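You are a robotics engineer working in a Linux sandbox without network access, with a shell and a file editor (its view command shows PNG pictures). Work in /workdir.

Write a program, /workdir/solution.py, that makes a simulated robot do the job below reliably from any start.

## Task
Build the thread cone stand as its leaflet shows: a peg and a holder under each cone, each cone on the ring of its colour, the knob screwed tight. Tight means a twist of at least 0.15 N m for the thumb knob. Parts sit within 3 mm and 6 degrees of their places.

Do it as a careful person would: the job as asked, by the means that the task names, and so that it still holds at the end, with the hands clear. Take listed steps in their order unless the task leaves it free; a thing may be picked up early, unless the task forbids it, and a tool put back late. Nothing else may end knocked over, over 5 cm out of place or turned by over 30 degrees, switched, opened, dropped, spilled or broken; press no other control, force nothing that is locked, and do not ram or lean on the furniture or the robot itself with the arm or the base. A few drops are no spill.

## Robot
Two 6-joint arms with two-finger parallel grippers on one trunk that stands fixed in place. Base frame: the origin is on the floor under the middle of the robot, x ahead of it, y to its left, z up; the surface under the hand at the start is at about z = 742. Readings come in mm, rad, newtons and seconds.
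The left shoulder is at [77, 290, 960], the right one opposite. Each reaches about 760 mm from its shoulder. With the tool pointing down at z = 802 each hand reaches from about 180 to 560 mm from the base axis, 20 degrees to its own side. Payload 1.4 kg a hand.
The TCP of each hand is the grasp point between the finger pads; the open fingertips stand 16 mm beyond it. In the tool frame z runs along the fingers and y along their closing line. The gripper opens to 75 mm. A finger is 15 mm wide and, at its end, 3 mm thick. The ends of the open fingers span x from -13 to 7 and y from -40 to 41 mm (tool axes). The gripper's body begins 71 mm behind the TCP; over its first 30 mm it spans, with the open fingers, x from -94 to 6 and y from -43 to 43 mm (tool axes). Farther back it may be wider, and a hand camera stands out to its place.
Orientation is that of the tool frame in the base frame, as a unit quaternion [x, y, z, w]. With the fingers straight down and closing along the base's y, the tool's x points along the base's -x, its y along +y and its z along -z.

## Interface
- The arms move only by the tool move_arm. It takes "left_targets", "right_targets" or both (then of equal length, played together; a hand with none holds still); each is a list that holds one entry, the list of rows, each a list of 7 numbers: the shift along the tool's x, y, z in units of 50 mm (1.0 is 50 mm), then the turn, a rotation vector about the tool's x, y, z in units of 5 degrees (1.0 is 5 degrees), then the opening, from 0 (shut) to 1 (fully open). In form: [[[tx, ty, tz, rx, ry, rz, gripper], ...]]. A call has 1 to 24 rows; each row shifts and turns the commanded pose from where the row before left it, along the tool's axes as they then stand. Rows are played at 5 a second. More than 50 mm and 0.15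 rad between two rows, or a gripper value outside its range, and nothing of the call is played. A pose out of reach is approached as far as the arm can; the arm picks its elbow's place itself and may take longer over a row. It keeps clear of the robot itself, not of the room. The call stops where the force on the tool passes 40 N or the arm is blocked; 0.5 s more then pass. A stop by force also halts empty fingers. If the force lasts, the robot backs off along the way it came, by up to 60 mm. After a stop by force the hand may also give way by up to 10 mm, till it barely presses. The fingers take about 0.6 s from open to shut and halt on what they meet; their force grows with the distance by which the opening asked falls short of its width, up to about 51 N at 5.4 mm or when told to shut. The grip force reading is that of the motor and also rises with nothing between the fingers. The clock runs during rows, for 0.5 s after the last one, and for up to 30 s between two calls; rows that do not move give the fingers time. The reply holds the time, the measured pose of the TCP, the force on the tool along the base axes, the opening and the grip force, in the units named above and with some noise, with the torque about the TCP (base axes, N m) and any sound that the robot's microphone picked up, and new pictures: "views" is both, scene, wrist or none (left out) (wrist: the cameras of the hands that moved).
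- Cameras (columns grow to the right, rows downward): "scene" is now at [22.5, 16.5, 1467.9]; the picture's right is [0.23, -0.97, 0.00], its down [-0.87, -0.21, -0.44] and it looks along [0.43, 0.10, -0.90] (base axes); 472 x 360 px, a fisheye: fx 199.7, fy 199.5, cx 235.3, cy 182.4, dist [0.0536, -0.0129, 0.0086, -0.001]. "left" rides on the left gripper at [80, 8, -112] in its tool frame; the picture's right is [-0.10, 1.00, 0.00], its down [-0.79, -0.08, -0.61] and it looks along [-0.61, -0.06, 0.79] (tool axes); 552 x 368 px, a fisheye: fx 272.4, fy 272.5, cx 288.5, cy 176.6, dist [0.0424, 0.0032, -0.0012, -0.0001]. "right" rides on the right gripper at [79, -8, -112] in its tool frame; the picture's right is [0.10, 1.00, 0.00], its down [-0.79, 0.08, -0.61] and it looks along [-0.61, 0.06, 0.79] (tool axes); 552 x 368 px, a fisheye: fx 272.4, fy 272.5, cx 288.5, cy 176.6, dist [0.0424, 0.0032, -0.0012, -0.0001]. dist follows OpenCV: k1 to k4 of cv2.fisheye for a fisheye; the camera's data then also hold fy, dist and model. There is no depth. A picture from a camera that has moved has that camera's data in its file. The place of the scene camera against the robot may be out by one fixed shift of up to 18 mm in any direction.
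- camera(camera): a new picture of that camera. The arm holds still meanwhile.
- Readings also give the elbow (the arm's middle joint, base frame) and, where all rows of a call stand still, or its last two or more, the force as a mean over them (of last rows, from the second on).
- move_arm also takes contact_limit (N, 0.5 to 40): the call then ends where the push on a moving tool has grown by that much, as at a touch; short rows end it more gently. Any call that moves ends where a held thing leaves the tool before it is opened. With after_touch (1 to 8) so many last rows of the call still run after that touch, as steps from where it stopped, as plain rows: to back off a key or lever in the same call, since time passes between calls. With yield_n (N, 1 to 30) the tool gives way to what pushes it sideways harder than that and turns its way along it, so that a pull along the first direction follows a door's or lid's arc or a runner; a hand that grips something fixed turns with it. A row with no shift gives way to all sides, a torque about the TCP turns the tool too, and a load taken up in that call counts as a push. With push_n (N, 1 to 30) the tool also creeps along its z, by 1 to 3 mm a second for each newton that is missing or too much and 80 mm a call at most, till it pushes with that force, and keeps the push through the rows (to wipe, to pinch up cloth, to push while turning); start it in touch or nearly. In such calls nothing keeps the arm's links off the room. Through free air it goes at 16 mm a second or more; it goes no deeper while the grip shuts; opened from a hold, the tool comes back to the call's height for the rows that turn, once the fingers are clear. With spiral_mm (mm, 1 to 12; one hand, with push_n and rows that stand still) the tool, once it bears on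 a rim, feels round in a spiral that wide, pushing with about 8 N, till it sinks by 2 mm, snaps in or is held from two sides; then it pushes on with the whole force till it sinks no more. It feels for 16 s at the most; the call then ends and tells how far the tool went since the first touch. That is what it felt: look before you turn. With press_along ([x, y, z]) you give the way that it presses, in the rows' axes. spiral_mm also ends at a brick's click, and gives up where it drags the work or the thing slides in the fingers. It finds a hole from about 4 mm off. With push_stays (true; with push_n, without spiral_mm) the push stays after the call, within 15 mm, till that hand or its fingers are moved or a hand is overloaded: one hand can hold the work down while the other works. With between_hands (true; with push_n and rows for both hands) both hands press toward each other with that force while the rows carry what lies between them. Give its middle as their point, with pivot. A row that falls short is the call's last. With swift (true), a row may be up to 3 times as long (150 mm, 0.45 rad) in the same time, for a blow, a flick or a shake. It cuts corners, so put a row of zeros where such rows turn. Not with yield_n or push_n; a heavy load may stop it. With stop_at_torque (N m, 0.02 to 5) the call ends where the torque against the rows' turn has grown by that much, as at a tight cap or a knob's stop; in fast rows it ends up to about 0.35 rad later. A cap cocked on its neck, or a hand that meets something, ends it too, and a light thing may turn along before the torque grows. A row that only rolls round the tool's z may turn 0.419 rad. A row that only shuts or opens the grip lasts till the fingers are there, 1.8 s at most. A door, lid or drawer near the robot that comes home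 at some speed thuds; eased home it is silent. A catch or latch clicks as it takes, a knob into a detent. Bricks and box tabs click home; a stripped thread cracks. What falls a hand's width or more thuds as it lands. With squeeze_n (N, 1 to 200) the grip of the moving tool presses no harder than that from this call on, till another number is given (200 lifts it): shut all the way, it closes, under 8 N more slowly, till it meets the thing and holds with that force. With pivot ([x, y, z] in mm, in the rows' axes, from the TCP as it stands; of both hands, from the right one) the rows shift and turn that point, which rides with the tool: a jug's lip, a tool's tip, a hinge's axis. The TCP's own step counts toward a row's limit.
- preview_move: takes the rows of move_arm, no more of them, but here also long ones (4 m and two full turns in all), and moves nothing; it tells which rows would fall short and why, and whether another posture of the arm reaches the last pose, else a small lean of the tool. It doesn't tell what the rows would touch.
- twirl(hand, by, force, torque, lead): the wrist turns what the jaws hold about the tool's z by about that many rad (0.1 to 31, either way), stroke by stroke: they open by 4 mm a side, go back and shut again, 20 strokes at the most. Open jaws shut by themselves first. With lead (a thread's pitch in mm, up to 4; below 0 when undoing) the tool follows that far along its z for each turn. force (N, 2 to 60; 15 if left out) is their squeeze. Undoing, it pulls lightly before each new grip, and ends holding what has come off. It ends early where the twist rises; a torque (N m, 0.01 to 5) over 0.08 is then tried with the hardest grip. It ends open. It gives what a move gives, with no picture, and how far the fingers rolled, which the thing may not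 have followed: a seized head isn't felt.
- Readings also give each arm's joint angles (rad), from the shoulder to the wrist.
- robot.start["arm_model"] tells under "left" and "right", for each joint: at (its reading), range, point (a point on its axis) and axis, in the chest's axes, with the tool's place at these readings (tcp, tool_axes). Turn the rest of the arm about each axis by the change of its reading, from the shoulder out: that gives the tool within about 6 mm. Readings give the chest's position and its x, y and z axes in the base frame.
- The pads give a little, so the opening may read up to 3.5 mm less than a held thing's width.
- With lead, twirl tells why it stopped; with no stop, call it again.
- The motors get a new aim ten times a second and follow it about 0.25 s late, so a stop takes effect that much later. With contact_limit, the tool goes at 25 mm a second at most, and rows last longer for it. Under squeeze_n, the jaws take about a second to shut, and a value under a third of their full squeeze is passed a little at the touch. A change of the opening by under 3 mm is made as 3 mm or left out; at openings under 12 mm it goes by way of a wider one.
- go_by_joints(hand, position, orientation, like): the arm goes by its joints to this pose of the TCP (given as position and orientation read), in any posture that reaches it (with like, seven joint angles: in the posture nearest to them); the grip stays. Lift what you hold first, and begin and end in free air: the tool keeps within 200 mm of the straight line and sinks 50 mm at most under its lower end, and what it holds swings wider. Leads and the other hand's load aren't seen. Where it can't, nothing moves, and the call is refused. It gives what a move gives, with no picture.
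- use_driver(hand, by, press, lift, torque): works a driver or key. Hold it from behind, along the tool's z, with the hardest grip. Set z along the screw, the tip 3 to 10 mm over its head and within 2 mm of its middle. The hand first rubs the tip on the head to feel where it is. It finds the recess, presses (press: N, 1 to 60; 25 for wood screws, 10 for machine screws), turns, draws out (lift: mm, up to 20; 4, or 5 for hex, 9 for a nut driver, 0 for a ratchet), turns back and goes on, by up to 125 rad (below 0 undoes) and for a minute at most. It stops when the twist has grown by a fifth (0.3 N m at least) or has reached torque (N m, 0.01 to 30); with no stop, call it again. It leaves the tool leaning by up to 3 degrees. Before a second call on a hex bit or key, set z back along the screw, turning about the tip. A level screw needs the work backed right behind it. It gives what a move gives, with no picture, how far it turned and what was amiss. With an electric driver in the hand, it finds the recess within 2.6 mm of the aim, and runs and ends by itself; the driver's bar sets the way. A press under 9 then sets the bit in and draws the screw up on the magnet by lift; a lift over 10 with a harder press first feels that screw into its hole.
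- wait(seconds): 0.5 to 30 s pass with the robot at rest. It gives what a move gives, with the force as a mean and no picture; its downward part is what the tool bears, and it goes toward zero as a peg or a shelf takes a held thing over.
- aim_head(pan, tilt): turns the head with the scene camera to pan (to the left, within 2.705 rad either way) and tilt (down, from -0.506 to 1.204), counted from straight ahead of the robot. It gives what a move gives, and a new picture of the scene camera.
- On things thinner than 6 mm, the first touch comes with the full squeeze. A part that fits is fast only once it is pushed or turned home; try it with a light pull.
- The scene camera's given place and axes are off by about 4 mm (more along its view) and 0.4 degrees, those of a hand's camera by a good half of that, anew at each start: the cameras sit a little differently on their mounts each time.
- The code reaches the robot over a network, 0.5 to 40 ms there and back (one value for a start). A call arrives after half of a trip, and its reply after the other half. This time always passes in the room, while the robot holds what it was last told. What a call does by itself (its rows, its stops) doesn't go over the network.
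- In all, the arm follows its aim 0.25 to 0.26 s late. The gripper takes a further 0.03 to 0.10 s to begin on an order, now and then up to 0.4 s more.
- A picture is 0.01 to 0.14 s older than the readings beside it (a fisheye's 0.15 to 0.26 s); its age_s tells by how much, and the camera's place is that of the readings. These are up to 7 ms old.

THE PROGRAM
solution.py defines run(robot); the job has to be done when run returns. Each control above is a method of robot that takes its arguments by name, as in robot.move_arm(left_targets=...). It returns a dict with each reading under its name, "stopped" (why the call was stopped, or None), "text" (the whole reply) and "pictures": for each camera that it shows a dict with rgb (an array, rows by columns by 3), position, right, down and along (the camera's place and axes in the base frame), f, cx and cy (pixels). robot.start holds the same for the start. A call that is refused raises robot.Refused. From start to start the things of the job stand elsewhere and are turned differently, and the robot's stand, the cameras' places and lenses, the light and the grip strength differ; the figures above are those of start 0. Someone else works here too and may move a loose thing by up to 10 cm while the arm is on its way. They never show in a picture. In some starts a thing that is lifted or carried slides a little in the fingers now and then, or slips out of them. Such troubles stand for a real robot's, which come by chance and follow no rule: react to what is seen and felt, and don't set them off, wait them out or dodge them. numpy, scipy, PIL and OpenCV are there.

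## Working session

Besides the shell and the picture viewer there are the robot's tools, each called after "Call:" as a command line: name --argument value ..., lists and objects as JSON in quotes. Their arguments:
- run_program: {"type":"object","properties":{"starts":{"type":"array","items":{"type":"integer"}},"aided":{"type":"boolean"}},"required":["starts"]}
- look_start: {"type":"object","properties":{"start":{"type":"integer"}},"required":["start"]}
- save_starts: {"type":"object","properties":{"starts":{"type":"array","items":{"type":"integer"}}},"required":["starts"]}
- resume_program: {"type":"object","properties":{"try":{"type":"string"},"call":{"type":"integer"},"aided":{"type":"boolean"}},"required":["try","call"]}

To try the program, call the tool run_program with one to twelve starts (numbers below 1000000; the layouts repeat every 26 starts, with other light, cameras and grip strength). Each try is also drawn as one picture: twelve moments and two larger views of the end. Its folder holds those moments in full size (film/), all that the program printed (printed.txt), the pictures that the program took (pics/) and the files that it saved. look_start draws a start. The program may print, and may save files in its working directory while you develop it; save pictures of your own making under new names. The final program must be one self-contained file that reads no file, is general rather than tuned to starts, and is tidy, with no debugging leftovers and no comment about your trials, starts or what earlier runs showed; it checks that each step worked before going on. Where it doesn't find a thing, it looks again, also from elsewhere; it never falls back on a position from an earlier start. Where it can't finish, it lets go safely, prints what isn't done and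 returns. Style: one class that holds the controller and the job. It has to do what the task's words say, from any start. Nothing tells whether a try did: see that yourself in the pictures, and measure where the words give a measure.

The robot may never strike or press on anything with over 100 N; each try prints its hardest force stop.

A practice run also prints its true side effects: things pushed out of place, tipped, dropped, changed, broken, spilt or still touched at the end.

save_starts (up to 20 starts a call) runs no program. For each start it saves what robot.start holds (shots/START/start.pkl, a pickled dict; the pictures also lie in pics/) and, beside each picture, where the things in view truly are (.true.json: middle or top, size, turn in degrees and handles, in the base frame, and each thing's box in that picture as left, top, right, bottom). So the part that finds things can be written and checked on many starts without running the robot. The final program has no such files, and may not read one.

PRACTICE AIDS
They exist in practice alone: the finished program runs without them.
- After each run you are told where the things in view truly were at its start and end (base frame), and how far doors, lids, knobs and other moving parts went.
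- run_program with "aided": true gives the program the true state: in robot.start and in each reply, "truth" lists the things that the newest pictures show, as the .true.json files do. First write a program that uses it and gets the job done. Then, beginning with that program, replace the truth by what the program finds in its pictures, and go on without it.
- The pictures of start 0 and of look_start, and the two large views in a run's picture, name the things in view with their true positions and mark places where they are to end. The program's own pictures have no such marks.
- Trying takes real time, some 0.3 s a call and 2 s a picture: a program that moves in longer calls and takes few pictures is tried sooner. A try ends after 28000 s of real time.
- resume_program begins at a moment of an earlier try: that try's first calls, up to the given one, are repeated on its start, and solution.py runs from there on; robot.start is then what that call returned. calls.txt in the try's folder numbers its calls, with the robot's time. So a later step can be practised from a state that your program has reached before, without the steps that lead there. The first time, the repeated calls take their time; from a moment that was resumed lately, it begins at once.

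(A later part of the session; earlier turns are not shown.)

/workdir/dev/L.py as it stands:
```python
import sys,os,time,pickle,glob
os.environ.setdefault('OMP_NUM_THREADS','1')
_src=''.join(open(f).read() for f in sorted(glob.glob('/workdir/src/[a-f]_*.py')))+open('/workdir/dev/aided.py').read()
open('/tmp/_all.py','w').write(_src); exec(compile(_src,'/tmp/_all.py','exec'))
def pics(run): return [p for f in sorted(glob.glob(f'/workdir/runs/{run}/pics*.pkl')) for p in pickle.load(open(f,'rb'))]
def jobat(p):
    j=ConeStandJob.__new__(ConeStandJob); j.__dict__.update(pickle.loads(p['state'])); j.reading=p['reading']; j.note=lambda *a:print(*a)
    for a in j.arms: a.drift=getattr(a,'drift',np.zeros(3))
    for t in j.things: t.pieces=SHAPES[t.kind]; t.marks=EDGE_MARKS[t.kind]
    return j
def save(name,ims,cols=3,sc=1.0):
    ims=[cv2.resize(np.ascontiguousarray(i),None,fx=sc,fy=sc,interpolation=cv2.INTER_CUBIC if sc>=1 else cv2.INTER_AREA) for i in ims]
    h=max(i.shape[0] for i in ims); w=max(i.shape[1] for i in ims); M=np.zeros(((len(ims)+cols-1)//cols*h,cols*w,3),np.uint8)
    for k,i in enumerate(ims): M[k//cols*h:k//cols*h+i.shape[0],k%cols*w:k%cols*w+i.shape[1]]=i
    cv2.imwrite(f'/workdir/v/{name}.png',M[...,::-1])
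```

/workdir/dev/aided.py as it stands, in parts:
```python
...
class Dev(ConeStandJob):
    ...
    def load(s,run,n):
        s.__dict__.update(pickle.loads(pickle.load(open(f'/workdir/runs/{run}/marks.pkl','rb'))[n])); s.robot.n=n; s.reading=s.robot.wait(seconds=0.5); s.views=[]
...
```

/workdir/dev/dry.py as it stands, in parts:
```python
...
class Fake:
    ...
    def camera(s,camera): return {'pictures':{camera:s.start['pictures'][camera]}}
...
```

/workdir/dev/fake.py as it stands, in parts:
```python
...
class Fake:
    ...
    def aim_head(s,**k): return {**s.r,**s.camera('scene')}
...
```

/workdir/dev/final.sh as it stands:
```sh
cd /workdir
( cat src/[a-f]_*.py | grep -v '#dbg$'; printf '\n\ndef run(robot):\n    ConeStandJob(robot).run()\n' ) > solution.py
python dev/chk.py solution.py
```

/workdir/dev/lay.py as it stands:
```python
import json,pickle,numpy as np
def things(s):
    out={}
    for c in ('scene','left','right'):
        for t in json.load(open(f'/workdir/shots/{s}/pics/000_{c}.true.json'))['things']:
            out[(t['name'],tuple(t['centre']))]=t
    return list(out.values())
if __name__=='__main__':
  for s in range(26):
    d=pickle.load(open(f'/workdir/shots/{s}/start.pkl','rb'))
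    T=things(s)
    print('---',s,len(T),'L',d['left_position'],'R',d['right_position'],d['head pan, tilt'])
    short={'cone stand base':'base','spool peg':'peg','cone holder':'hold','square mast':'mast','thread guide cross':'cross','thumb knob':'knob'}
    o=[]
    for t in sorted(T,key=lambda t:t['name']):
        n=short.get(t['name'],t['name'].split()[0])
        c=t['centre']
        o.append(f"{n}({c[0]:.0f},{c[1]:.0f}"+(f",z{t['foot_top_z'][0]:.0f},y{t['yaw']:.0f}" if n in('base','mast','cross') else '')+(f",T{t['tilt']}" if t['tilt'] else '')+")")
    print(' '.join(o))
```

```bash
cd /workdir && python - <<'E'
import glob,os,json
r='runs/045_start218'
calls=[l.split() for l in open(r+'/calls.txt')]
cam=[c for c in calls if c[3] in('camera','aim_head')]
ps=sorted([os.path.basename(f)[:-4] for f in glob.glob(r+'/pics/*.png')],key=lambda s:int(s.split('_')[0]))[3:]
print(len(cam),len(ps))
for c,p in zip(cam,ps):
    if 478<=int(p.split('_')[0])<=600: print(c,p,json.load(open(f'{r}/pics/{p}.json'))['position'])
print([ (c[0],c[1]) for c in calls[462:500]])
E
cat dev/aided.py; cat dev/V.py; ls dev
```

```text
301 301
['433', '765.1', 's', 'camera'] 478_right [273.3, 93.6, 898.2]
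['435', '767.1', 's', 'camera'] 480_right [273.0, 93.9, 964.6]
['437', '771.7', 's', 'camera'] 482_right [264.8, -171.8, 857.2]
['442', '778.8', 's', 'camera'] 488_right [262.5, -175.0, 853.5]
['444', '783.5', 's', 'camera'] 490_right [338.9, -46.8, 1065.6]
['456', '802.7', 's', 'camera'] 502_right [335.1, -48.7, 1015.5]
['458', '804.5', 's', 'camera'] 504_right [335.1, -49.3, 1052.3]
['461', '815.0', 's', 'camera'] 507_left [513.6, 276.5, 854.5]
['466', '821.7', 's', 'camera'] 513_left [511.7, 277.8, 843.2]
['468', '825.5', 's', 'camera'] 515_left [349.9, 34.4, 1053.8]
['486', '854.1', 's', 'camera'] 533_left [409.7, 100.8, 1024.4]
['488', '856.0', 's', 'camera'] 535_left [407.8, 103.1, 1060.9]
['492', '867.8', 's', 'camera'] 540_right [478.1, -134.4, 1072.8]
['501', '886.2', 's', 'camera'] 549_right [388.5, -513.6, 1214.9]
['503', '888.8', 's', 'camera'] 551_right [456.2, -255.8, 1183.0]
['505', '893.0', 's', 'camera'] 553_right [275.4, -258.7, 1130.2]
['507', '896.0', 's', 'camera'] 555_right [200.3, -86.7, 1172.6]
['509', '898.0', 's', 'camera'] 557_right [200.6, -49.7, 1161.9]
['512', '907.8', 's', 'camera'] 561_left [388.0, 507.0, 1205.7]
['514', '910.4', 's', 'camera'] 563_left [456.8, 262.5, 1196.8]
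['516', '915.0', 's', 'camera'] 565_left [273.1, 281.7, 1125.8]
['518', '918.0', 's', 'camera'] 567_left [194.1, 89.1, 1181.1]
['520', '919.9', 's', 'camera'] 569_left [184.8, 39.8, 1168.2]
['523', '930.8', 's', 'camera'] 572_right [349.0, -284.0, 857.8]
['528', '937.5', 's', 'camera'] 577_right [346.9, -284.2, 848.2]
['530', '942.0', 's', 'camera'] 579_right [474.6, -131.6, 1064.7]
['547', '968.8', 's', 'camera'] 597_right [473.0, -131.8, 1064.1]
[('463', '818.4'), ('464', '819.7'), ('465', '821.6'), ('466', '821.7'), ('467', '825.4'), ('468', '825.5'), ('469', '829.1'), ('470', '830.8'), ('471', '831.7'), ('472', '833.5'), ('473', '835.0'), ('474', '836.5'), ('475', '838.1'), ('476', '839.6'), ('477', '841.1'), ('478', '842.7'), ('479', '844.2'), ('480', '845.8'), ('481', '847.7'), ('482', '849.8'), ('483', '852.0'), ('484', '852.7'), ('485', '854.0'), ('486', '854.1'), ('487', '856.0'), ('488', '856.0'), ('489', '861.7'), ('490', '867.0'), ('491', '867.8'), ('492', '867.8'), ('493', '870.4'), ('494', '872.1'), ('495', '877.0'), ('496', '878.3'), ('497', '879.0'), ('498', '880.7'), ('499', '882.7'), ('500', '886.2')]

import pickle,time,traceback
np.set_printoptions(precision=1,suppress=True,linewidth=220)
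KN={'cone stand base':'base','spool peg':'peg','cone holder':'holder','square mast':'mast','thread guide cross':'cross','thumb knob':'knob','peg holder':'rack','cone stand leaflet':'leaflet'}
def tkind(t): return KN.get(t['name'],'cone' if 'thread cone' in t['name'] else None)
def tpose(t):
    k=tkind(t); H=KINDS[k].height if k in KINDS else t['foot_top_z'][1]-t['foot_top_z'][0]
    return shift([*t['centre'][:2],(t['centre'][2]-H/2+t['foot_top_z'][0])/2])@turn(Z,np.radians(t['yaw']))
class Spy:
    def __init__(s,r): s.r=r; s.start=r.start; s.Refused=r.Refused; s.n=0; s.truth=r.start.get('truth',[]); s.pics=[]; s.job=None; s.last=r.start
    def __getattr__(s,k):
        f=getattr(s.r,k)
        def g(**kw):
            out=f(**kw); s.n+=1
            if 'clock' in out: s.last=out
            if out.get('pictures'):
                s.truth=out.get('truth',[]); j=s.job
                for c,p in out['pictures'].items():
                    s.pics.append(dict(n=s.n,cam=c,pic=p,truth=s.truth,state=j.state(),reading={a:b for a,b in s.last.items() if a not in('pictures','truth')}))
            if k=='move_arm' or k=='twirl':
                t=[l for l in out['text'].split('\n') if not l.startswith(('left_','right_','chest','head','clock','left j','right j','stops so far'))]
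                if t: s.job.note('   TEXT',t)
            return out
        return g
class Dev(ConeStandJob):
    def __init__(s,robot):
        s.f=open('notes.txt','w'); s.robot=Spy(robot); s.robot.job=s; s.marks={}
        if robot.start.get('clock',1)==0: ConeStandJob.__init__(s,s.robot)
    def state(s): return pickle.dumps({k:v for k,v in s.__dict__.items() if k not in('robot','f','reading','views','marks','errand','fetch','finish','get_bearings')})
    def note(s,*a): print(f"{s.robot.n:4d} {s.robot.last['clock']:6.1f}",*[f'{v:.2f}' if isinstance(v,float) else v for v in a],file=s.f,flush=True)
    def mark(s): s.marks[s.robot.n]=s.state()
    def trace(s,tag,goal,way):
        d=origin(s.held_pose()-goal); h=s.held.arm.name; s.mark()
        s.note('  ',tag,np.array([d@way,d@np.cross(Z,way),d[2]]),'rot',np.degrees(rotation_vector(s.held_pose()@inverse(goal))),'F',s.reading[h+'_ft_force'],'T',s.reading[h+'_torque'])
    def next_step(s):
        if not s.held: s.mark(); s.note('MARK')
        if s.robot.last['clock']>s.LIMIT: raise SystemExit
        return ConeStandJob.next_step(s)
    LIMIT=1800
    def dump(s):
        for k in range(0,len(s.robot.pics),50): pickle.dump(s.robot.pics[k:k+50],open(f'pics{k//50}.pkl','wb'))
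        pickle.dump(s.marks,open('marks.pkl','wb'))
    def load(s,run,n):
        s.__dict__.update(pickle.loads(pickle.load(open(f'/workdir/runs/{run}/marks.pkl','rb'))[n])); s.robot.n=n; s.reading=s.robot.wait(seconds=0.5); s.views=[]
class Aided(Dev):
    def near(s,part,pose=None):
        P=origin(part.pose if pose is None else pose)-origin(getattr(s,'drift',np.eye(4))@s.base.pose-s.base.pose)
        c=[t for t in s.robot.truth if tkind(t)==part.kind and (part.colour is None or part.colour in t['name'])]
        return min(c,key=lambda t:np.linalg.norm(origin(tpose(t))-P)) if c else None
    def trace(s,tag,goal,way):
        Dev.trace(s,tag,goal,way)
        if s.SEE:
            s.move(s.held.arm,hold=1); v=s.look(s.held.arm); part=s.held.part; t=s.near(part); b=s.near(s.base)
            if t and b and part.kind!='knob':
                d=carry(s.drift0,t['centre'])-carry(goal,KINDS[part.kind].height/2*Z)
                s.note('        true mid',np.array([d@way,d@np.cross(Z,way),d[2]]),'tilt',t['tilt'],'base',b['centre'],b['yaw'])
            c=[u for u in s.robot.truth if tkind(u)=='cross']
            if t and c and part.kind=='knob':
                d=np.subtract(t['centre'],c[0]['centre'])-9*Z-9.5*s.held_pose()[:3,2]; s.note('  R',np.array([d@way,d@np.cross(Z,way),d[2]]).round())
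    SEE=False
    def aim_at(s,seat,view):
        g=Dev.aim_at(s,seat,view); s.drift0=getattr(s,'drift',None); return g
    def true(s,t):
        b=[u for u in s.robot.truth if tkind(u)=='base']
        if b: s.drift=s.base.pose@inverse(tpose(b[0]))
        return carry(s.drift,t['centre'])
    def error(s,part,pose,top=0):
        t=s.near(part,pose)
        if not t: return '?'
        return f"{carry(pose,KINDS[part.kind].height/2*Z)-s.true(t)} tilt {np.degrees(np.arccos(pose[2,2].clip(-1,1))):.1f}/{t['tilt']}"
    def true_seat(s,part,seat):
        t=s.near(part); b=s.near(s.base)
        return t and b and f"{carry(inverse(tpose(b)),t['centre'])-KINDS[part.kind].height/2*Z-origin(seat)} tilt {t['tilt']} base {b['centre']} {b['yaw']}"
    def knob_truth(s,arm):
        if not s.robot.truth: return
        s.look(arm); T={tkind(t):t for t in s.robot.truth}
        if 'knob' in T and 'cross' in T: s.note('   KNOB',np.subtract(T['knob']['centre'],T['cross']['centre'])-18.5*Z,T['knob']['yaw'],T['knob']['tilt'],T['cross']['yaw'])
    QUIET=False
    def verdict(s):
        T=s.robot.truth; b=[t for t in T if tkind(t)=='base']
        if b: s.note('END',*[f"{tkind(t)[:4]}{carry(inverse(tpose(b[0])),t['centre']).round().astype(int).tolist()}t{t['tilt']}".replace(' ','') for t in T if tkind(t) in KINDS and np.abs(carry(inverse(tpose(b[0])),t['centre'])[:2]).max()<100])
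    def report(s):
        T={}
        for p in s.robot.pics[-10:]: T.update({(t['name'],tuple(np.round(t['centre']))):t for t in p['truth']})
        s.robot.truth=list(T.values()); o=[]
        for t in s.loose():
            u=t.pose is not None and s.near(t)
            o.append(name(t)+':MISSING' if t.pose is None else f"{t.kind[:2]}{np.linalg.norm(middle(t)-s.true(u)):.0f}" if u else '?')
        s.note('REPORT',*o)
def run(robot):
    job=Aided(robot)
    try: main(job)
    except (Exception,SystemExit): job.note(traceback.format_exc()[-900:])
    finally:
        job.robot.aim_head(pan=0,tilt=1.0); job.verdict(); job.dump()
        if job.QUIET: robot.aim_head(pan=2.7,tilt=-0.5)
import sys; sys.path.insert(0,'/workdir/dev')
exec(open('/workdir/dev/L.py').read())
import json
from lay import things as laythings
def tthings(T):
    out=[]
    for t in T:
        k=tkind(t)
        if k is None: continue
        P=tpose(t)
        if k=='leaflet': P=P@turn(Z,np.pi/2)
        th=new_thing(k,P,t['name'].split()[0] if k=='cone' else None); th.t=t; out.append(th)
    return out
def wire(view,things,sc=1,img=None,col=(255,0,255),gamma=1):
    if img is None: img=cv2.resize((255*(view.rgb/255.)**gamma).astype(np.uint8),None,fx=sc,fy=sc,interpolation=cv2.INTER_CUBIC)
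    for th in things:
        for pc in getattr(th,'pieces',None) or SHAPES[th.kind]:
            F=th.pose; eye=np.r_[carry(inverse(F),origin(view.pose)),1]
            fr=(pc.sides@eye)>0
            for e in pc.ends[fr[:,0]!=fr[:,1]]:
                n=max(1,int(np.linalg.norm(e[0]-e[1])/6))
                u=project(view,carry(F,np.linspace(e[0],e[1],n+1)))
                if np.abs(u).max()<900: cv2.polylines(img,[np.round(((u+.5)*sc-.5)*16).astype(np.int32)],False,col,1,cv2.LINE_8,4)
    return img
def crop(img,c,r):
    return cv2.getRectSubPix(img,(2*r,2*r),(float(c[0]),float(c[1])))
STARTS=(27,29,33,35,38,40,48)
def data(s): return pickle.load(open(f'/workdir/dev/data_{s}.pkl','rb'))
def target(d):
    T=tthings(d['truth']); return min([t for t in T if t.kind in KINDS],key=lambda t:np.linalg.norm(origin(t.pose-d['tool'])[:2]))
def tone_ref(D,cam):
    out=[]
    for d in [d for d in D if d['cam']==cam][8:12] or [D[0]]:
        v=new_view(d['pic'],d['pose']); hit=origin(v.pose)+v.cells*((740-v.pose[2,3])/np.minimum(v.cells[...,2:],-1e-3))
        m=(hit[...,0]>200)&(hit[...,0]<650)&(np.abs(hit[...,1])<450)
        if cam!='scene': m[70:]=False
        out.append(v.tone[::2,::2][m])
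    return np.median(np.vstack(out),0)
def setup(d,ref):
    v=new_view(d['pic'],d['pose'],ref); T=tthings(d['truth'])
    if not any(t.kind=='rack' for t in T):
        m=[t for t in T if t.kind=='mast']
        if m: T.append(new_thing('rack',m[0].pose@shift([-97.5,0,-6])))
    T.append(new_thing('trunk',np.eye(4)))
    if d['tool'] is not None: T.append(Record(kind='hand',pose=d['tool'],pieces=hand_pieces(d['gap'])))
    for t in T: t.depths=depths(origin(v.pose),v.cells,[t])
    return v,T
def dots(j,view,thing,r=None,out=260,pose=None):
    pose=thing.pose if pose is None else pose
    line=outline(view,thing,pose[None]); others=depth_map(view,j.known(thing)); wide=1.5*line.pixel
    inner=project(view,line.points-np.minimum(wide,line.depth)[:,None]*line.outward); outer=project(view,line.points+wide[:,None]*line.outward)
    shown=in_picture(view,outer)&(np.minimum(at_cells(others,inner),at_cells(others,outer))>line.away-4-2*wide)
    a,b=sample(view.tone,inner),sample(view.tone,outer); lk=likeness(a,line.tints); ct=np.minimum((((a-b)/[0.13,0.13,0.35])**2).sum(1),1)
    u=project(view,line.points); c=(u.min(0)+u.max(0))/2; r=r or np.ptp(u,axis=0).max()/2+10; sc=out/2/r
    img=cv2.warpAffine((255*(view.rgb/255.)**.7).astype(np.uint8),np.array([[sc,0,out/2-sc*c[0]],[0,sc,out/2-sc*c[1]]]),(out,out),flags=cv2.INTER_CUBIC)
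    for p,s,l,k in zip(u,shown,lk,ct):
        cv2.circle(img,tuple(np.round(((p-c)*sc+out/2)*16).astype(int).tolist()),20,(128,128,128) if not s else (255,0,255) if l<.5 else (0,255,255) if k<.5 else (255,255,255),-1,cv2.LINE_AA,4)
    return img
L.py
V.py
acc.py
aided.py
b.sh
c.sh
cal.pkl
calfit.py
calib_53.pkl
calib_60.pkl
chk.py
crops.py
data_27.pkl
data_29.pkl
data_33.pkl
data_35.pkl
data_38.pkl
data_40.pkl
data_48.pkl
dry.py
ed.py
fake.py
final.sh
final_042.py
h1.py
h2.py
h3.py
h4.py
h5.py
h6.py
h7.py
k1.py
k10.py
k11.py
k12.py
k13.py
k14.py
k15.py
k16.py
k17.py
k18.py
k19.py
k2.py
k20.py
k3.py
k4.py
k5.py
k6.py
k7.py
k8.py
k9.py
kin.py
lay.py
leaflets.pkl
m0.py
m1.py
m10.py
m11.py
m2.py
m3.py
m4.py
m5.py
m6.py
m7.py
m8.py
m9.py
mk.sh
mkdata.py
mont.py
mv.py
n.sh
o.py
p1.py
p2.py
p3.py
p4.py
p5.py
p6.py
p7.py
p8.py
p9.py
pl.sh
plan.py
plan_test.py
q1.py
q10.py
q11.py
q12.py
q2.py
q3.py
q4.py
q5.py
q6.py
q7.py
q8.py
q9.py
r1.py
r2.py
r3.py
r4.py
r5.py
r6.py
r7.py
r8.py
r9.py
s.sh
sag.py
shape.py
src_026
src_030
src_033
src_035
src_041
src_042
st.py
sv.py
t.py
t2.py
tags.py
tilts.py
vis.py
x1.py
x10.py
x11.py
x2.py
x3.py
x4.py
x5.py
x6.py
x7.py
x8.py
x9.py
xlib.py
ylib.py
```

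```bash
cd /workdir && cat src/d_motion*
```

```text
# ---------------------------------------------------------------------------------------------------- the job

class ConeStandJob:
    """Drives the robot through the leaflet's steps. A step that goes wrong raises RuntimeError and is tried anew."""

    def __init__(self, robot):
        self.robot = robot
        self.reading = robot.start
        self.random = np.random.default_rng(0)
        self.arms = [self.new_arm("left", -1), self.new_arm("right", 1)]
        self.trunk = new_thing("trunk", np.eye(4))
        self.base, self.leaflet, self.rack = new_thing("base"), new_thing("leaflet"), new_thing("rack")
        self.things = [self.trunk, self.base, self.leaflet, self.rack]
        self.things += [new_thing("cone", colour=colour) for colour in RINGS]
        self.things += [new_thing(kind) for kind in ["mast"] + ["peg"] * 4 + ["cross"] + ["holder"] * 4 + ["knob"]]
        self.table = 742.0
        self.table_tones = {}
        self.worktop = None
        self.foreseen = []
        self.held = self.errand = None

    # ------------------------------------------------------------------------------------------------ moving

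    def new_arm(self, name, side):
        """An arm as its readings have it (given), and as it is found to be (root, offsets, drift, camera mount)."""
        root = shift([60, -300 * side, 960])
        arm = Record(name=name, side=side, given=Record(side=side, root=root), root=root, offsets=np.zeros(6),
                     drift=np.zeros(3), lag=np.zeros(6), gap=FULL_GAP, astray=False)
        arm.aim = self.read_tool(arm)
        arm.mount = arm.given.mount = inverse(arm.aim) @ camera_pose(self.reading["pictures"][name])
        return arm

    def other(self, arm):
        return self.arms[arm is self.arms[0]]

    def read_tool(self, arm):
        axes = Rotation.from_quat(self.reading[arm.name + "_orientation"]).as_rotvec()
        return shift(self.reading[arm.name + "_position"]) @ turn(axes)

    def joints(self, arm, given=None):
        """The true joint angles now, or those that go with a pose in the terms of the readings."""
        q = joints_for(arm.given, self.read_tool(arm) if given is None else given)
        return q + misread(arm, q) + sag(arm, q)

    def gap(self, arm):
        return self.reading[arm.name + "_finger_gap"]

    def holds(self, arm):
        return self.held is not None and self.held.arm is arm

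    def is_parked(self, arm):
        return np.abs(self.joints(arm) - PARKED).max() < 0.15

    def aimed(self, arm):
        return self.joints(arm, arm.aim)

    def tool(self, arm):
        return tool_at(arm, self.joints(arm))

    def play(self, arm, aims=(), gap=None, hold=1, **options):
        """Send the joints' aims through these angles, a row for each. Returns why the robot stopped, if it did."""
        if gap is not None:
            arm.gap = gap
        steps = []
        for q in aims:
            unbent = read = q - sag(arm, q)
            for _ in range(5):
                read = unbent - misread(arm, read)
            target, pieces = tool_at(arm.given, read), 2
            while pieces > 1:
                rest = inverse(arm.aim) @ target
                move, spin = origin(rest), rotation_vector(rest)
                pieces = np.ceil(max(np.linalg.norm(move) / 49, np.linalg.norm(spin) / 0.148, 0.5))
                steps.append(np.round(np.r_[move / 50, np.degrees(spin) / 5] / pieces, 3))
                arm.aim = arm.aim @ shift(steps[-1][:3] * 50) @ turn(np.radians(steps[-1][3:] * 5))
        rows = [[*step.tolist(), arm.gap / FULL_GAP] for step in steps + [np.zeros(6)] * hold]
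        for first in range(0, len(rows), 24):
            self.reading = self.robot.move_arm(**{arm.name + "_targets": [rows[first:first + 24]]}, **options)
            arm.astray |= "out of reach" in self.reading["text"]
            if self.reading["stopped"]:
                arm.aim, arm.lag = self.read_tool(arm), np.zeros(6)
                return self.reading["stopped"]
        return None

    def move(self, arm, aims=(), gap=None, hold=1, **options):
        stopped = self.play(arm, aims, gap, hold, **options)
        if stopped:
            raise RuntimeError(f"the {arm.name} arm was stopped: {stopped}")

    def follow(self, arm, path, gap=None, speed=1.0):
        """Go through free air along a path of joint angles, easing in and out."""
        for _ in range(2):
            corners = np.vstack([self.aimed(arm), path])
            dense = np.vstack([np.linspace(a, b, 30) for a, b in zip(corners, corners[1:])])
            steps = inverse(tool_at(arm, dense[:-1])) @ tool_at(arm, dense[1:])
            rows = np.r_[0, np.cumsum(np.max([np.linalg.norm(origin(steps), axis=1) / 45,
                                              np.linalg.norm(rotation_vector(steps), axis=1) / 0.135,
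                                              np.abs(np.diff(dense, axis=0)).max(1) / 0.16], axis=0) / speed + 1e-9)]
            count = int(rows[-1] + 2.8)
            pace = np.minimum(np.minimum(np.arange(count) + 1, count - np.arange(count)) / 2.5, 1)
            marks = np.cumsum(pace) / pace.sum() * rows[-1]
            self.move(arm, np.stack([np.interp(marks, rows, column) for column in dense.T], 1), gap, hold=2)
            if not arm.astray:
                arm.lag = self.aimed(arm) - self.joints(arm)
                return
            arm.aim, arm.astray, path = self.read_tool(arm), False, corners[-1:]
        raise RuntimeError(f"the {arm.name} arm could not get where it was sent")

    def go(self, arm, goal, gap=None):
        """Take an arm to these joint angles, round all that is known and high over what may have been moved."""
        loaded = self.holds(arm)
        width = self.held.place.width if loaded else gap or arm.gap

        def room(q):
            return self.clearance(arm, q, width, loaded, other_joints=self.joints(self.other(arm)))

        def over(q):
            tool = tool_at(arm, q)
            bottom = lowest(self.held.part, tool @ self.held.pose) if loaded else carry(tool, 16 * Z)[2]
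            lifts = np.arange(self.table + 140 - bottom, 10, -20)
            raised = joints_for(arm, rises(np.r_[lifts, 0]) @ tool)
            rooms = room(raised)
            return raised[:-1][rooms[:-1] > min(rooms[-1], TRAVEL_ROOM) - 3][:1]

        off = misread(arm, self.joints(arm))
        start = np.clip(self.joints(arm), JOINT_LOW + np.maximum(off, 0) + 0.02, JOINT_HIGH + np.minimum(off, 0) - 0.02)
        stations = [start, *over(start), *over(goal), goal]
        self.follow(arm, np.vstack([self.route(arm, a, b, room) for a, b in zip(stations, stations[1:])]), gap)

    def park(self, but=None):
        for arm in self.arms:
            if arm is not but and not self.is_parked(arm):
                self.go(arm, PARKED)

    def travel(self, arm, goal, gap=None):
        """As go, with the other arm out of the way."""
        self.park(but=arm)
        self.go(arm, goal, gap)

    def line(self, arm, target, gap=None, speed=0.5):
        """Move the tool straight to a pose, allowing for how far the joints trail their aims."""
        start = self.tool(arm)
        shares = np.linspace(0, 1, 6)[1:]
        poses = (shift(origin(start) + shares[:, None] * origin(target - start))
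                 @ turn(rotation_vector(target @ inverse(start)), shares) @ turn(rotation_vector(start)))
        self.follow(arm, joints_for(arm, poses) + arm.lag, gap, speed)

    def settle(self, arm, target, tolerance=1.5):
        """Nudge the tool till the readings put it at the pose. Returns False if something holds it up."""
        for _ in range(3):
            if np.abs(origin(target - self.tool(arm))).max() < tolerance:
                return True
            aim = self.aimed(arm) + 0.9 * (joints_for(arm, target) - self.joints(arm))
            if origin(target - tool_at(arm, aim))[2] < MOST_LAG:
                self.move(arm, [aim])
                arm.lag = self.aimed(arm) - self.joints(arm)
        return origin(self.tool(arm) - target)[2] < 5

    def held_pose(self):
        arm = self.held.arm
        return tool_at(arm, self.joints(arm) - FLEX * (self.aimed(arm) - self.joints(arm) - arm.lag)) @ self.held.pose

    def bear(self, steps, hold=1, **options):
        """Lead the held part through steps (pose, force at its foot[, torque]), as far as what it touches lets it."""
        arm, aims = self.held.arm, []
        for pose, *load in steps:
            q = joints_for(arm, pose @ inverse(self.held.pose))
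            aims.append(q + arm.lag + (1 + FLEX) * joint_give(arm, q, origin(pose), *load))
        return self.play(arm, aims, hold=hold, **options)

    # ------------------------------------------------------------------------------------------------ planning

    def clearance(self, arm, q, gap, loaded=False, ignore=(), other_joints=PARKED):
        """The least room round the arm at each set of joint angles, up to ROOMY; below zero where it can't go."""
        q = np.asarray(q)
        in_hand = hand_balls(gap)
        if loaded:
            balls = np.array(KINDS[self.held.part.kind].balls, float)
            in_hand = np.vstack([in_hand, np.c_[carry(self.held.pose, balls[:, :3]), balls[:, 3]]])
        result = np.minimum(joint_room(arm, q) * 300, ROOMY)
        possible = result > 0
        if not possible.any():
            return result
        middles, radii = arm_balls(arm, q[possible], in_hand)
        middles[:, :FINGERTIP_BALLS, 2] += 14
        radii = np.broadcast_to(radii, middles.shape[:2])
        room = middles[..., 2] - radii - self.table
        for thing in self.known() + self.foreseen:
            if any(thing is other for other in ignore) or self.held and thing is self.held.part:
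                continue
            for piece in thing.pieces:
                frame = thing.pose @ piece.frame
                reach = np.abs(frame[:3, :3]) @ piece.half + ROOMY + 55
                near = middles[..., 2] < frame[2, 3] + reach[2]
                for axis in (0, 1):
                    near &= np.abs(middles[..., axis] - frame[axis, 3]) < reach[axis]
                if thing.kind == "trunk":
                    near[:, -1] = False
                if near.any():
                    gaps = distance(piece, carry(inverse(frame), middles[near])) - radii[near]
                    room[near] = np.minimum(room[near], gaps)
        count = len(in_hand)
        own = distance(SHOULDER, middles[:, :count] - origin(arm.root) - origin(SHOULDER.frame)) - radii[:, :count]
        room[:, :count] = np.minimum(room[:, :count], own)
        close = middles[:, :count, 0].min(1) < 240
        if close.any():
            room[close, 0] = np.minimum(room[close, 0], room_by_readings(arm, q[possible][close]))
        for ball, radius in zip(*arm_balls(self.other(arm), other_joints, WHOLE_HAND)):
            room = np.minimum(room, np.linalg.norm(middles - ball, axis=-1) - radius - radii)
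        result[possible] = np.minimum(result[possible], room.min(1))
        return result

    def route(self, arm, start, goal, room):
        """A clear path of joint angles from start to goal: the shortest through a cloud of random stations."""
        ends = np.array([start, goal])
        end_room = room(ends)

        def is_clear(a, b, wanted):
            q = np.linspace(a, b, int(np.abs(b - a).max() / 0.03) + 2)
            slack = end_room - 3 + 60 * np.maximum(np.abs(q[:, None] - ends).max(-1) - 0.05, 0)
            return np.all(room(q) >= np.minimum(slack.min(1), wanted))

        if is_clear(start, goal, TRAVEL_ROOM):
            return ends[1:]
        for wanted, spread in ((TRAVEL_ROOM, 0.15), (TRAVEL_ROOM, 0.3), (12, 0.3), (8, 0.5)):
            shares = np.clip(self.random.uniform(-0.4, 1.4, (300, 1)), 0, 1)
            scatter = self.random.normal([0, -0.8, 0, 0, 0, 0], 1, (300, 6)) * self.random.uniform(0.3, 1.5, (300, 1))
            cloud = start + shares * (goal - start) + spread * scatter
            raised = joints_for(arm, rises([30, 60, 100, 150, 200])[:, None] @ tool_at(arm, ends))
            cloud = np.vstack([raised.reshape(-1, 6), cloud])
            nodes = np.vstack([ends, cloud[room(cloud) >= wanted][:90]])
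            lengths = np.linalg.norm((nodes[:, None] - nodes) * [1.5, 1.5, 1, 1, 1, 0.7], axis=-1) + 0.05
            lengths[0, 1] = lengths[1, 0] = np.inf
            checked = set()
            for _ in range(250):
                cost, before = dijkstra(lengths, indices=1, return_predecessors=True)
                if np.isinf(cost[0]):
                    break
                path = [0]
                while path[-1] != 1:
                    path.append(before[path[-1]])
                for a, b in zip(path, path[1:]):
                    if (a, b) not in checked and not is_clear(nodes[a], nodes[b], wanted):
                        lengths[a, b] = lengths[b, a] = np.inf
                        break
                    checked.add((a, b))
                else:
                    return nodes[path[1:]]
        raise RuntimeError(f"the {arm.name} arm has no clear way")

    def rate(self, arm, part, poses, place=None):
        """How good each row of tool poses is for handling the part: the room round the arm, less for a big twist.

        It is below zero where the room is too tight to plan on, and endlessly so where there is none.
        """
        q = joints_for(arm, poses)
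        room = self.clearance(arm, q, (place or usual_hold(part)).gap, ignore=[part]).min(-1)
        score = np.minimum(room, 20) + 0.1 * room - 1.5 * np.abs(q[..., 0, 5]) - 2 * np.abs(q[..., 0, 4] - np.pi / 2)
        return np.select([room >= LEAST_ROOM, room > 0], [score + 10, score - 50], -np.inf)

    def rate_picks(self, arm, part, pose, tilts=TILTS, place=None):
        """Scores and tool poses for gripping a part at a pose, by tilt and way round.

        They are lower where a fingertip would scrape the table, where the part is hidden from the hand's camera,
        and near grips that have failed.
        """
        place = place or usual_hold(part)
        tools = pose @ grip_poses(part, tilts, place)
        too_deep = lowest(part, pose) - origin(tools @ shift(18.5 * Z))[..., 2:]
        tools = tools @ shift(-np.clip(too_deep, 0, 12) * Z)
        lifts = rises(np.linspace(0, hover_height(part), 4))
        scores = self.rate(arm, part, lifts @ tools[:, :, None], place)
        fingertips = carry(tools, [(0, side * (place.gap / 2 + 3), 16) for side in (-1, 1)])
        scores[fingertips[..., 2].min(-1) < self.table] -= 40
        sights = np.linspace(origin(lifts[-1] @ tools[scores > 0] @ arm.mount), origin(tools[scores > 0]), 12)
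        scores[scores > 0] *= np.where(room_at(sights[:-1], self.known(part)).min(0) > 0, 1, 0.4)
        for failed in part.failed_grips:
            near = np.linalg.norm((tools - failed) * [1, 1, 1, 0.02], axis=(-2, -1)) < 0.8
            scores[near] -= 0.6 * np.abs(scores[near])
        return scores, tools

    def rate_leans(self, arm, part, goal, tools, ways):
        """Scores for leaning a part in these ways over its goal, at which the tool would have these poses."""
        spec = KINDS[part.kind]
        leaned = about(origin(goal), turn(np.cross(Z, ways), spec.lean)) @ tools[..., None, :, :]
        return self.rate(arm, part, rises([spec.entry, spec.clear + 12]) @ leaned[..., None, :, :])

    def rate_fits(self, arm, part, goal, grips, leaning=True):
        """Scores and lean directions for fitting a part at its goal, for tool poses given in the part's frame."""
        spec, tools = KINDS[part.kind], goal @ grips
        lifts = rises(np.linspace(0, max(spec.clear + 20, hover_height(part)), 5))
        score = self.rate(arm, part, lifts @ tools[..., None, :, :])
        q = joints_for(arm, tools)
        push = np.where(tools[..., 2, 2] < -np.cos(STEEP), spec.push, min(spec.push, 10))
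        score[joint_room(arm, q + push[..., None] * [0, 0, 0.004, 0.005, 0, 0]) < 0] -= 60
        across = unit(tools[..., :3, 1] * [1, 1, 0])
        ways = np.stack([np.cross(across, Z), np.cross(Z, across)], -2)
        if spec.lean and leaning:
            leans = self.rate_leans(arm, part, goal, tools, ways)
            score = np.minimum(score, leans.max(-1) + 2)
            return score, np.take_along_axis(ways, leans.argmax(-1)[..., None, None], -2)[..., 0, :]
        return score, ways[..., 0, :]

    def plan(self, parts, goals):
        """For every part and goal, the best way to pick the one and fit it at the other with one hand."""
        plans = {}
        handy = -0.06 * np.abs(np.degrees(TILTS) - 15) - 0.1 * np.maximum(np.degrees(TILTS) - 35, 0)
        for arm in self.arms:
            fits = [self.rate_fits(arm, parts[0], goal, grip_poses(parts[0]))[0].max(1) for goal in goals]
            for i, part in enumerate(parts):
                picks, tools = self.rate_picks(arm, part, part.pose)
                for j, fit in enumerate(fits):
                    score = np.minimum(picks.max(1), fit) + 0.2 * (picks.max(1) + fit) + handy
                    k = score.argmax()
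                    if np.isfinite(score[k]) and ((i, j) not in plans or score[k] > plans[i, j].score):
                        grip = inverse(part.pose) @ tools[k, picks[k].argmax()]
                        plans[i, j] = Record(score=score[k], arm=arm, part=part, grip=grip, tilt=TILTS[k])
        return plans
```

```bash
cd /workdir && cat > /tmp/z.py <<'E'
import cv2,glob,numpy as np
ims=[]
for run,n in [('045_start218',x) for x in (507,572,756,937,1110,1286,1461,1632,513,577,761,942)]:
    f=glob.glob(f'/workdir/runs/{run}/pics/{int(n):03d}_*.png')[0]
    im=cv2.imread(f); im=((im/255.)**.6*255).astype('uint8')
    y=50 if n not in (513,577,761,942) else 110
    im=cv2.resize(im[y:y+80,245:335],None,fx=4,fy=4,interpolation=cv2.INTER_CUBIC); cv2.putText(im,str(n),(3,14),0,.5,(0,255,255)); ims.append(im)
cv2.imwrite('/workdir/v/a.png',np.vstack([np.hstack(ims[i:i+4]) for i in range(0,12,4)]))
E
rm -f v/a.png; python /tmp/z.py
cat > solution.py <<'E'
import numpy as np
def run(robot):
    def show(r):
        for t in r.get('truth',[]):
            if t['name'] in('thumb knob','thread guide cross','square mast'): print(t['name'],t['centre'],t['yaw'],t['tilt'])
    print(robot.start['left_position'],robot.start['left_orientation'],robot.start['left_ft_force'],robot.start['left_finger_gap'])
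    show(robot.camera(camera='left'))
    show(robot.aim_head(pan=0,tilt=1.0))
E
```

```text
(no output)
```

View /workdir/v/a.png

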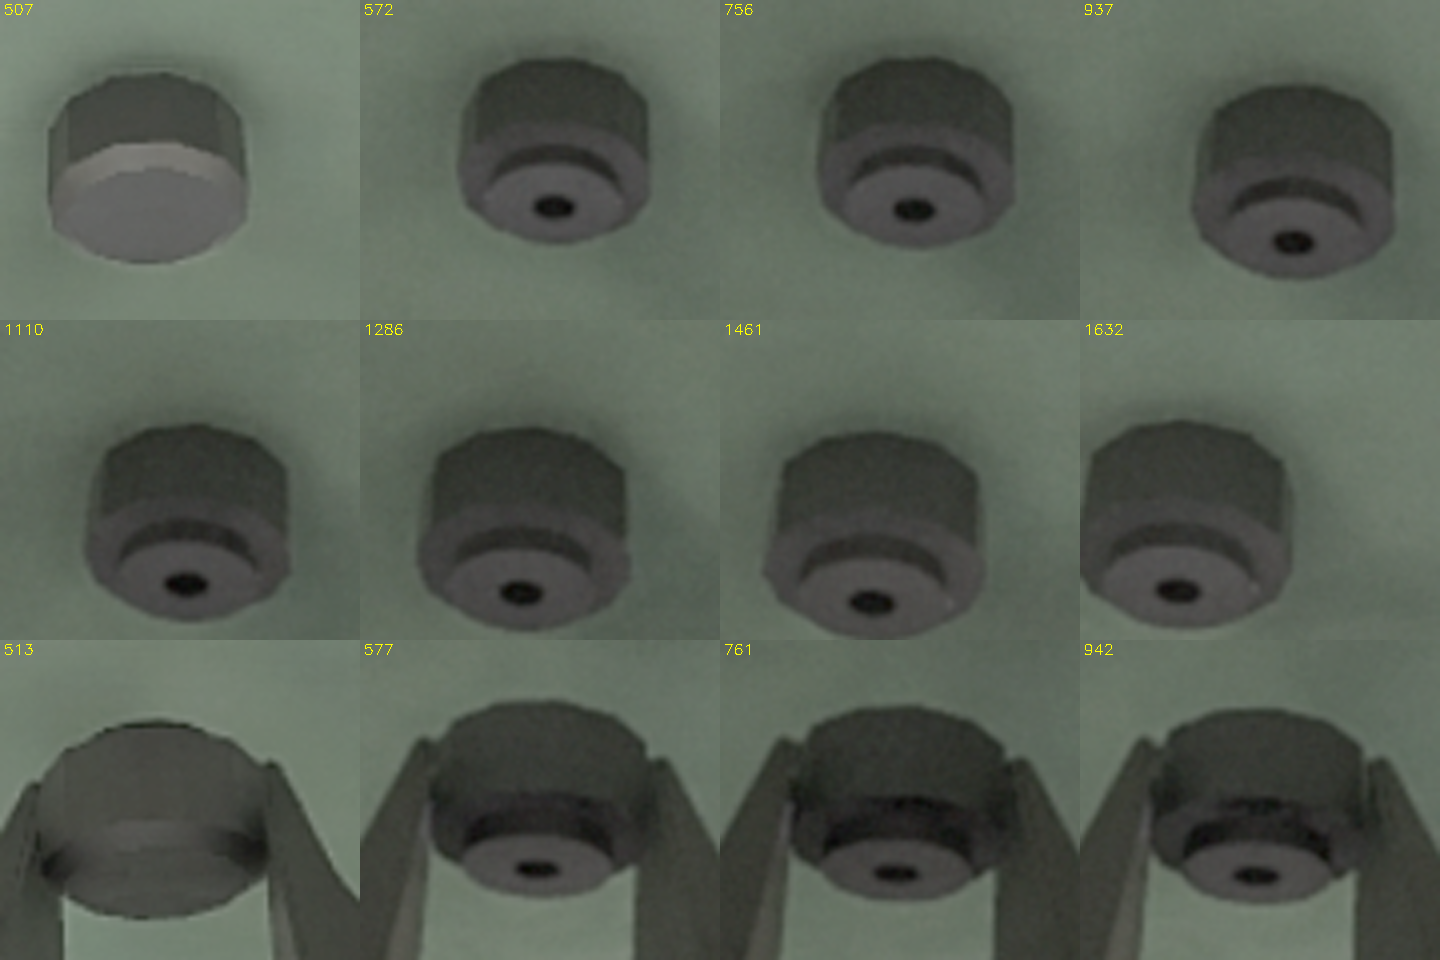

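Call:
resume_program --try "045_start218" --call 483 --aided true

```text
start 218: the program ran to its end; ended at 853 s after 2 calls; force stops 0; side effects: cs knob is still touched; picture: runs/046_start218/film.png
truly, at the start (base frame, mm): cone stand base middle [466.0, -17.0, 753.0], turned -169.0 degrees; spool peg middle [507.0, 349.0, 794.0], turned -87.0 degrees; cone holder middle [257.0, 163.0, 754.0], turned -98.0 degrees; red thread cone middle [462.0, -278.0, 797.0], turned 165.0 degrees; spool peg middle [510.0, 299.0, 794.0], turned -87.0 degrees; cone holder middle [399.0, 144.0, 754.0], turned 41.0 degrees; yellow thread cone middle [476.0, -368.0, 797.0], turned -157.0 degrees; spool peg middle [513.0, 249.0, 794.0], turned -87.0 degrees; cone holder middle [281.0, -72.0, 754.0], turned -27.0 degrees; green thread cone middle [270.0, -163.0, 797.0], turned 167.0 degrees; spool peg middle [516.0, 199.0, 794.0], turned -87.0 degrees; cone holder middle [561.0, 453.0, 754.0], turned -121.0 degrees; blue thread cone middle [567.0, -194.0, 797.0], turned 52.0 degrees; square mast middle [518.0, 149.0, 852.0], turned -87.0 degrees; thread guide cross middle [323.0, -297.0, 749.0], turned 16.0 degrees; thumb knob middle [639.0, 277.0, 750.0], turned -75.0 degrees
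truly, at the end (base frame, mm): cone stand base middle [466.0, -16.0, 753.0], turned -169.0 degrees; red thread cone middle [508.0, 45.0, 823.0], turned 123.0 degrees; yellow thread cone middle [403.0, 24.0, 823.0], turned -174.0 degrees; green thread cone middle [423.0, -78.0, 823.0], turned 151.0 degrees; blue thread cone middle [525.0, -60.0, 823.0], turned -168.0 degrees; square mast middle [461.0, -12.0, 855.0], turned -169.0 degrees; thread guide cross middle [457.0, -9.0, 943.0], turned 101.0 degrees; thumb knob middle [462.0, -19.0, 966.0], turned -142.0 degrees; cone stand leaflet middle [769.0, -23.0, 873.0], turned -83.0 degrees; peg holder middle [511.0, 247.0, 753.0], turned -87.0 degrees
[462.1, -15.3, 975.6] [0.495, 0.827, -0.151, 0.22] [-1.8, 0.6, 1.4] 28.9
square mast [461.0, -12.0, 855.0] -169.0 4
thread guide cross [457.0, -9.0, 943.0] 101.0 4
thumb knob [462.0, -19.0, 966.0] -142.0 3
square mast [461.0, -12.0, 855.0] -169.0 4
thread guide cross [457.0, -9.0, 943.0] 101.0 4
thumb knob [462.0, -19.0, 966.0] -142.0 3
```

```bash
cd /workdir; sh dev/final.sh; ls runs/046_start218/pics; python - <<'E'
import cv2,glob
f=sorted(glob.glob('/workdir/runs/046_start218/pics/*left.png'))[-1]; print(f)
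im=cv2.imread(f); im=((im/255.)**.7*255).astype('uint8'); cv2.imwrite('/workdir/v/a.png',cv2.resize(im,None,fx=1.6,fy=1.6,interpolation=cv2.INTER_CUBIC))
E
cat dev/L.py; for r in $(ls -d runs/04[01]_* | head -12); do echo $r; awk '/===== knob/{f=1} /FINISH knob/{f=0} f&&/touch|upright|push|turned|MISSED/{$1="";$2="";sub(/ rot.*/,"");printf "%s;",$0} f&&/drag/{n++} END{print " drags",n}' $r/notes.txt | sed 's/  */ /g'; done
```

```text
532_left.json
532_left.png
533_scene.json
533_scene.png
/workdir/runs/046_start218/pics/532_left.png
import sys,os,time,pickle,glob
os.environ.setdefault('OMP_NUM_THREADS','1')
_src=''.join(open(f).read() for f in sorted(glob.glob('/workdir/src/[a-f]_*.py')))+open('/workdir/dev/aided.py').read()
open('/tmp/_all.py','w').write(_src); exec(compile(_src,'/tmp/_all.py','exec'))
def pics(run): return [p for f in sorted(glob.glob(f'/workdir/runs/{run}/pics*.pkl')) for p in pickle.load(open(f,'rb'))]
def jobat(p):
    j=ConeStandJob.__new__(ConeStandJob); j.__dict__.update(pickle.loads(p['state'])); j.reading=p['reading']; j.note=lambda *a:print(*a)
    for a in j.arms: a.drift=getattr(a,'drift',np.zeros(3))
    for t in j.things: t.pieces=SHAPES[t.kind]; t.marks=EDGE_MARKS[t.kind]
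    return j
def save(name,ims,cols=3,sc=1.0):
    ims=[cv2.resize(np.ascontiguousarray(i),None,fx=sc,fy=sc,interpolation=cv2.INTER_CUBIC if sc>=1 else cv2.INTER_AREA) for i in ims]
    h=max(i.shape[0] for i in ims); w=max(i.shape[1] for i in ims); M=np.zeros(((len(ims)+cols-1)//cols*h,cols*w,3),np.uint8)
    for k,i in enumerate(ims): M[k//cols*h:k//cols*h+i.shape[0],k%cols*w:k%cols*w+i.shape[1]]=i
    cv2.imwrite(f'/workdir/v/{name}.png',M[...,::-1])
runs/040_start136
 touch [-0.4 1.1 -0.5]; upright [ 8.6 -0.5 -2. ]; push 4 [ 6.3 -2.9 7.3]; turned [ 2.5 -6.2 6.8]; drags 8
runs/040_start142
 touch [-4.1 1.1 -0.2]; upright [ 8.2 -0.8 -2.9]; push 4 [4.5 1.3 6.3]; turned [ 1.1 -3.5 6.1]; drags 8
runs/040_start155
 touch [-1.4 -1.5 -0.1]; upright [ 8.6 -0.8 -2.1]; push 4 [-4.5 -3.8 7. ]; turned [1.4 4. 6.9]; drags 8
runs/040_start165
 touch [-1.3 -1.6 -1. ]; upright [10. -0.2 -2.2]; push 4 [-0.8 -6.3 7.1]; turned [-3. 6.7 6.4]; drags 8
runs/040_start178
 touch [-3.2 0.6 -0.5]; upright [ 6.3 0.3 -2.6]; push 4 [3.6 0.4 6.5]; turned [-1.6 -3.7 6.3]; drags 8
runs/040_start180
 touch [-3.1 1.2 -0.3]; upright [ 9.3 -0.2 -3.3]; push 4 [ 1.6 -5. 6. ]; turned [-2.8 3.1 5.4]; drags 8
runs/041_start156
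 drags 
runs/041_start158
 drags 
runs/041_start159
 drags 
runs/041_start163
 drags 
runs/041_start175
 drags 
```

View /workdir/v/a.png

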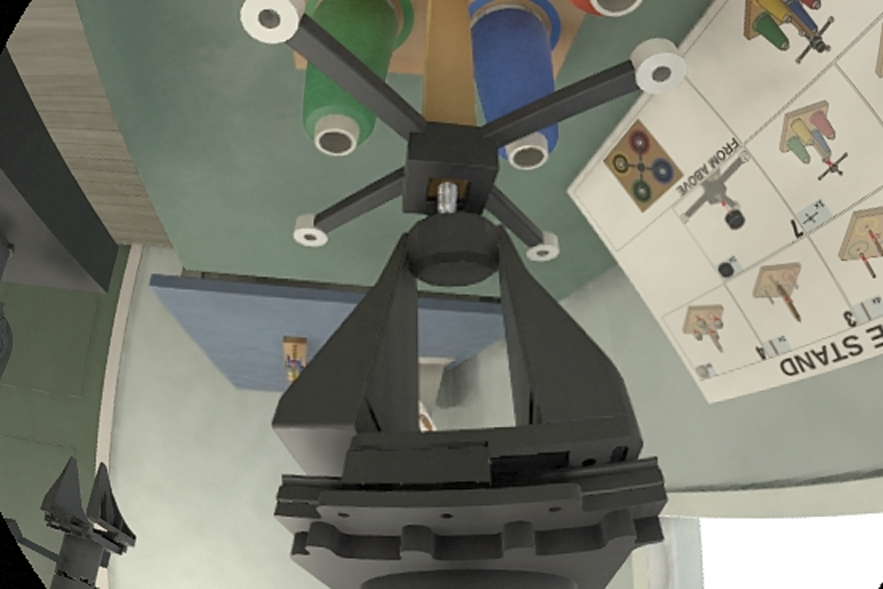

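```bash
cd /workdir; cmp solution.py runs/045_start218/solution.py && echo "final build in place"; cp -r src dev/src_045; cp solution.py dev/final_045.py; cat dev/ed.py; cat dev/final.sh; cat dev/m11.py; nproc; ls -d runs/0[3-4]* | tr '\n' ' '; grep -l "===== knob" runs/*/notes.txt | wc -l
```

```text
final build in place
def sub(f,a,b):
    f='/workdir/'+(f if '/' in f else 'src/'+f+'.py'); s=open(f).read(); assert s.count(a)==1,(f,a,s.count(a)); open(f,'w').write(s.replace(a,b,1))
def between(f,a,b,new):
    f='/workdir/'+(f if '/' in f else 'src/'+f+'.py'); s=open(f).read(); i=s.index(a); j=s.index(b,i+1) if b else len(s); open(f,'w').write(s[:i]+new+s[j:])
cd /workdir
( cat src/[a-f]_*.py | grep -v '#dbg$'; printf '\n\ndef run(robot):\n    ConeStandJob(robot).run()\n' ) > solution.py
python dev/chk.py solution.py
class Dropper(Aided):
    dropped=[]
    def bring(s,seat):
        p,arm=s.held.part,s.held.arm
        if p.kind in s.DROP and id(p) not in s.dropped:
            s.dropped.append(id(p)); s.note('TROUBLE injected drop')
            s.line(arm,shift(50*Z)@s.tool(arm))
            w=unit(origin(s.base.pose-p.pose)*[1,1,0])
            s.line(arm,shift(40*Z+50*w)@s.tool(arm),gap=s.held.place.width+8,speed=1); s.move(arm,gap=0,hold=5)
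            raise RuntimeError('dropped')
        return Aided.bring(s,seat)
    def fetch(s,kind):
        try: Aided.fetch(s,kind)
        except RuntimeError as e:
            if "can't be brought" in str(e) or 'to be seen' in str(e):
                s.fails=getattr(s,'fails',0)+1
                if s.fails%2==0:
                    for t in s.loose():
                        if t.kind==kind and id(t) in s.dropped:
                            s.things=[u for u in s.things if u is not t]
            raise
def main(job):
    job.__class__=Dropper; job.LIMIT=1700; globals()['MOST_MISHAPS']=16; job.QUIET=True
    job.DROP,skip=('cone',),('peg','holder','cross','knob')
    for t in job.things:
        if t.kind in skip: t.home=True
    job.run()
2
runs/030_start54 runs/030_start60 runs/031_start79 runs/031_start80 runs/032_start101 runs/032_start83 runs/032_start86 runs/032_start87 runs/032_start90 runs/032_start97 runs/033_start104 runs/033_start107 runs/033_start108 runs/033_start110 runs/033_start111 runs/033_start114 runs/034_start104 runs/034_start111 runs/034_start115 runs/034_start117 runs/034_start118 runs/034_start119 runs/034_start120 runs/034_start121 runs/035_start115 runs/035_start118 runs/035_start120 runs/035_start121 runs/035_start122 runs/035_start124 runs/036_start115 runs/037_start115 runs/038_start131 runs/038_start139 runs/038_start149 runs/038_start151 runs/038_start152 runs/038_start154 runs/039_start152 runs/040_start136 runs/040_start142 runs/040_start155 runs/040_start165 runs/040_start178 runs/040_start180 runs/041_start156 runs/041_start158 runs/041_start159 runs/041_start163 runs/041_start175 runs/042_start208 runs/042_start209 runs/042_start210 runs/042_start211 runs/042_start212 runs/042_start213 runs/043_start185 runs/043_start187 runs/043_start191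 runs/043_start195 runs/043_start197 runs/043_start205 runs/044_start160 runs/044_start162 runs/044_start169 runs/044_start172 runs/045_start214 runs/045_start215 runs/045_start216 runs/045_start217 runs/045_start218 runs/045_start219 runs/046_start218 36
```

```bash
cd /workdir && for f in $(grep -l "===== knob" runs/0[2-4]*/notes.txt); do awk -v r=$(basename $(dirname $f)) '/===== knob/{f=1} /FINISH knob/{f=0} f&&/MISSED/{m++} f&&/ push 4/{s=$0; sub(/.*push 4/,"",s); sub(/ rot.*/,"",s); o=o s} f&&/TROUBLE/{t++} END{print r,o,(m?"MISSED"m:""),(t?"TROUBLE":"")}' $f | sed 's/  */ /g; s/_start/_/'; done | tail -75 | paste -sd';'
```

```text
024_31 ;027_57 ;027_60 ;027_64 ;029_54 [ 4.7 -1.1 7.3] ;029_60 [ 9.3 -0.2 7.2] ;031_80 [ 4.8 -2.4 7.4] ;032_101 [ 2. -2. 6.7] ;032_83 [ 0.9 -5.2 6.9] ;032_86 [ 9.5 -1.2 6.6] ;032_90 [-3.2 -2.6 10.2] [-0.9 2.7 9.2] [-1.3 -0.7 9.4] [3.1 4.4 7.4] MISSED3 ;033_107 [4.2 6.2 6.7] ;033_108 [6.1 0.1 6.8] ;033_110 [ 6.9 -4.3 7.4] ;033_114 [ 0.8 -0.2 8.9] [ 0.1 -0.9 10.3] [ 5.1 -2.9 6.2] MISSED2 ;034_104 [-6.4 -4.1 7.7] ;034_111 [-0.1 5.5 6.2] ;034_117 [7.2 0.7 6.7] ;034_119 [ 6. -0.2 6.7] ;035_118 [ 2. -5.9 6. ] ;035_120 [5.3 0.5 6.6] ;035_121 [ 3.8 -1.4 4.3] ;035_122 [4.5 2.2 6.1] ;035_124 [0.6 0.1 8.4] [2. 6.6 6.6] MISSED1 ;037_115 [8.6 2.7 6.7] ;038_131 [ 3.8 -3.7 6.1] ;038_139 [-0.8 5. 6.3] ;038_151 [ 1.4 -0.8 9. ] [ 5. -0.4 6.1] MISSED1 ;038_152 [-0.4 -6.4 6.3] TROUBLE;038_154 [-1.1 1.5 4.1] ;040_136 [ 6.3 -2.9 7.3] ;040_142 [4.5 1.3 6.3] ;040_155 [-4.5 -3.8 7. ] ;040_165 [-0.8 -6.3 7.1] ;040_178 [3.6 0.4 6.5] ;040_180 [ 1.6 -5. 6. ] 
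```

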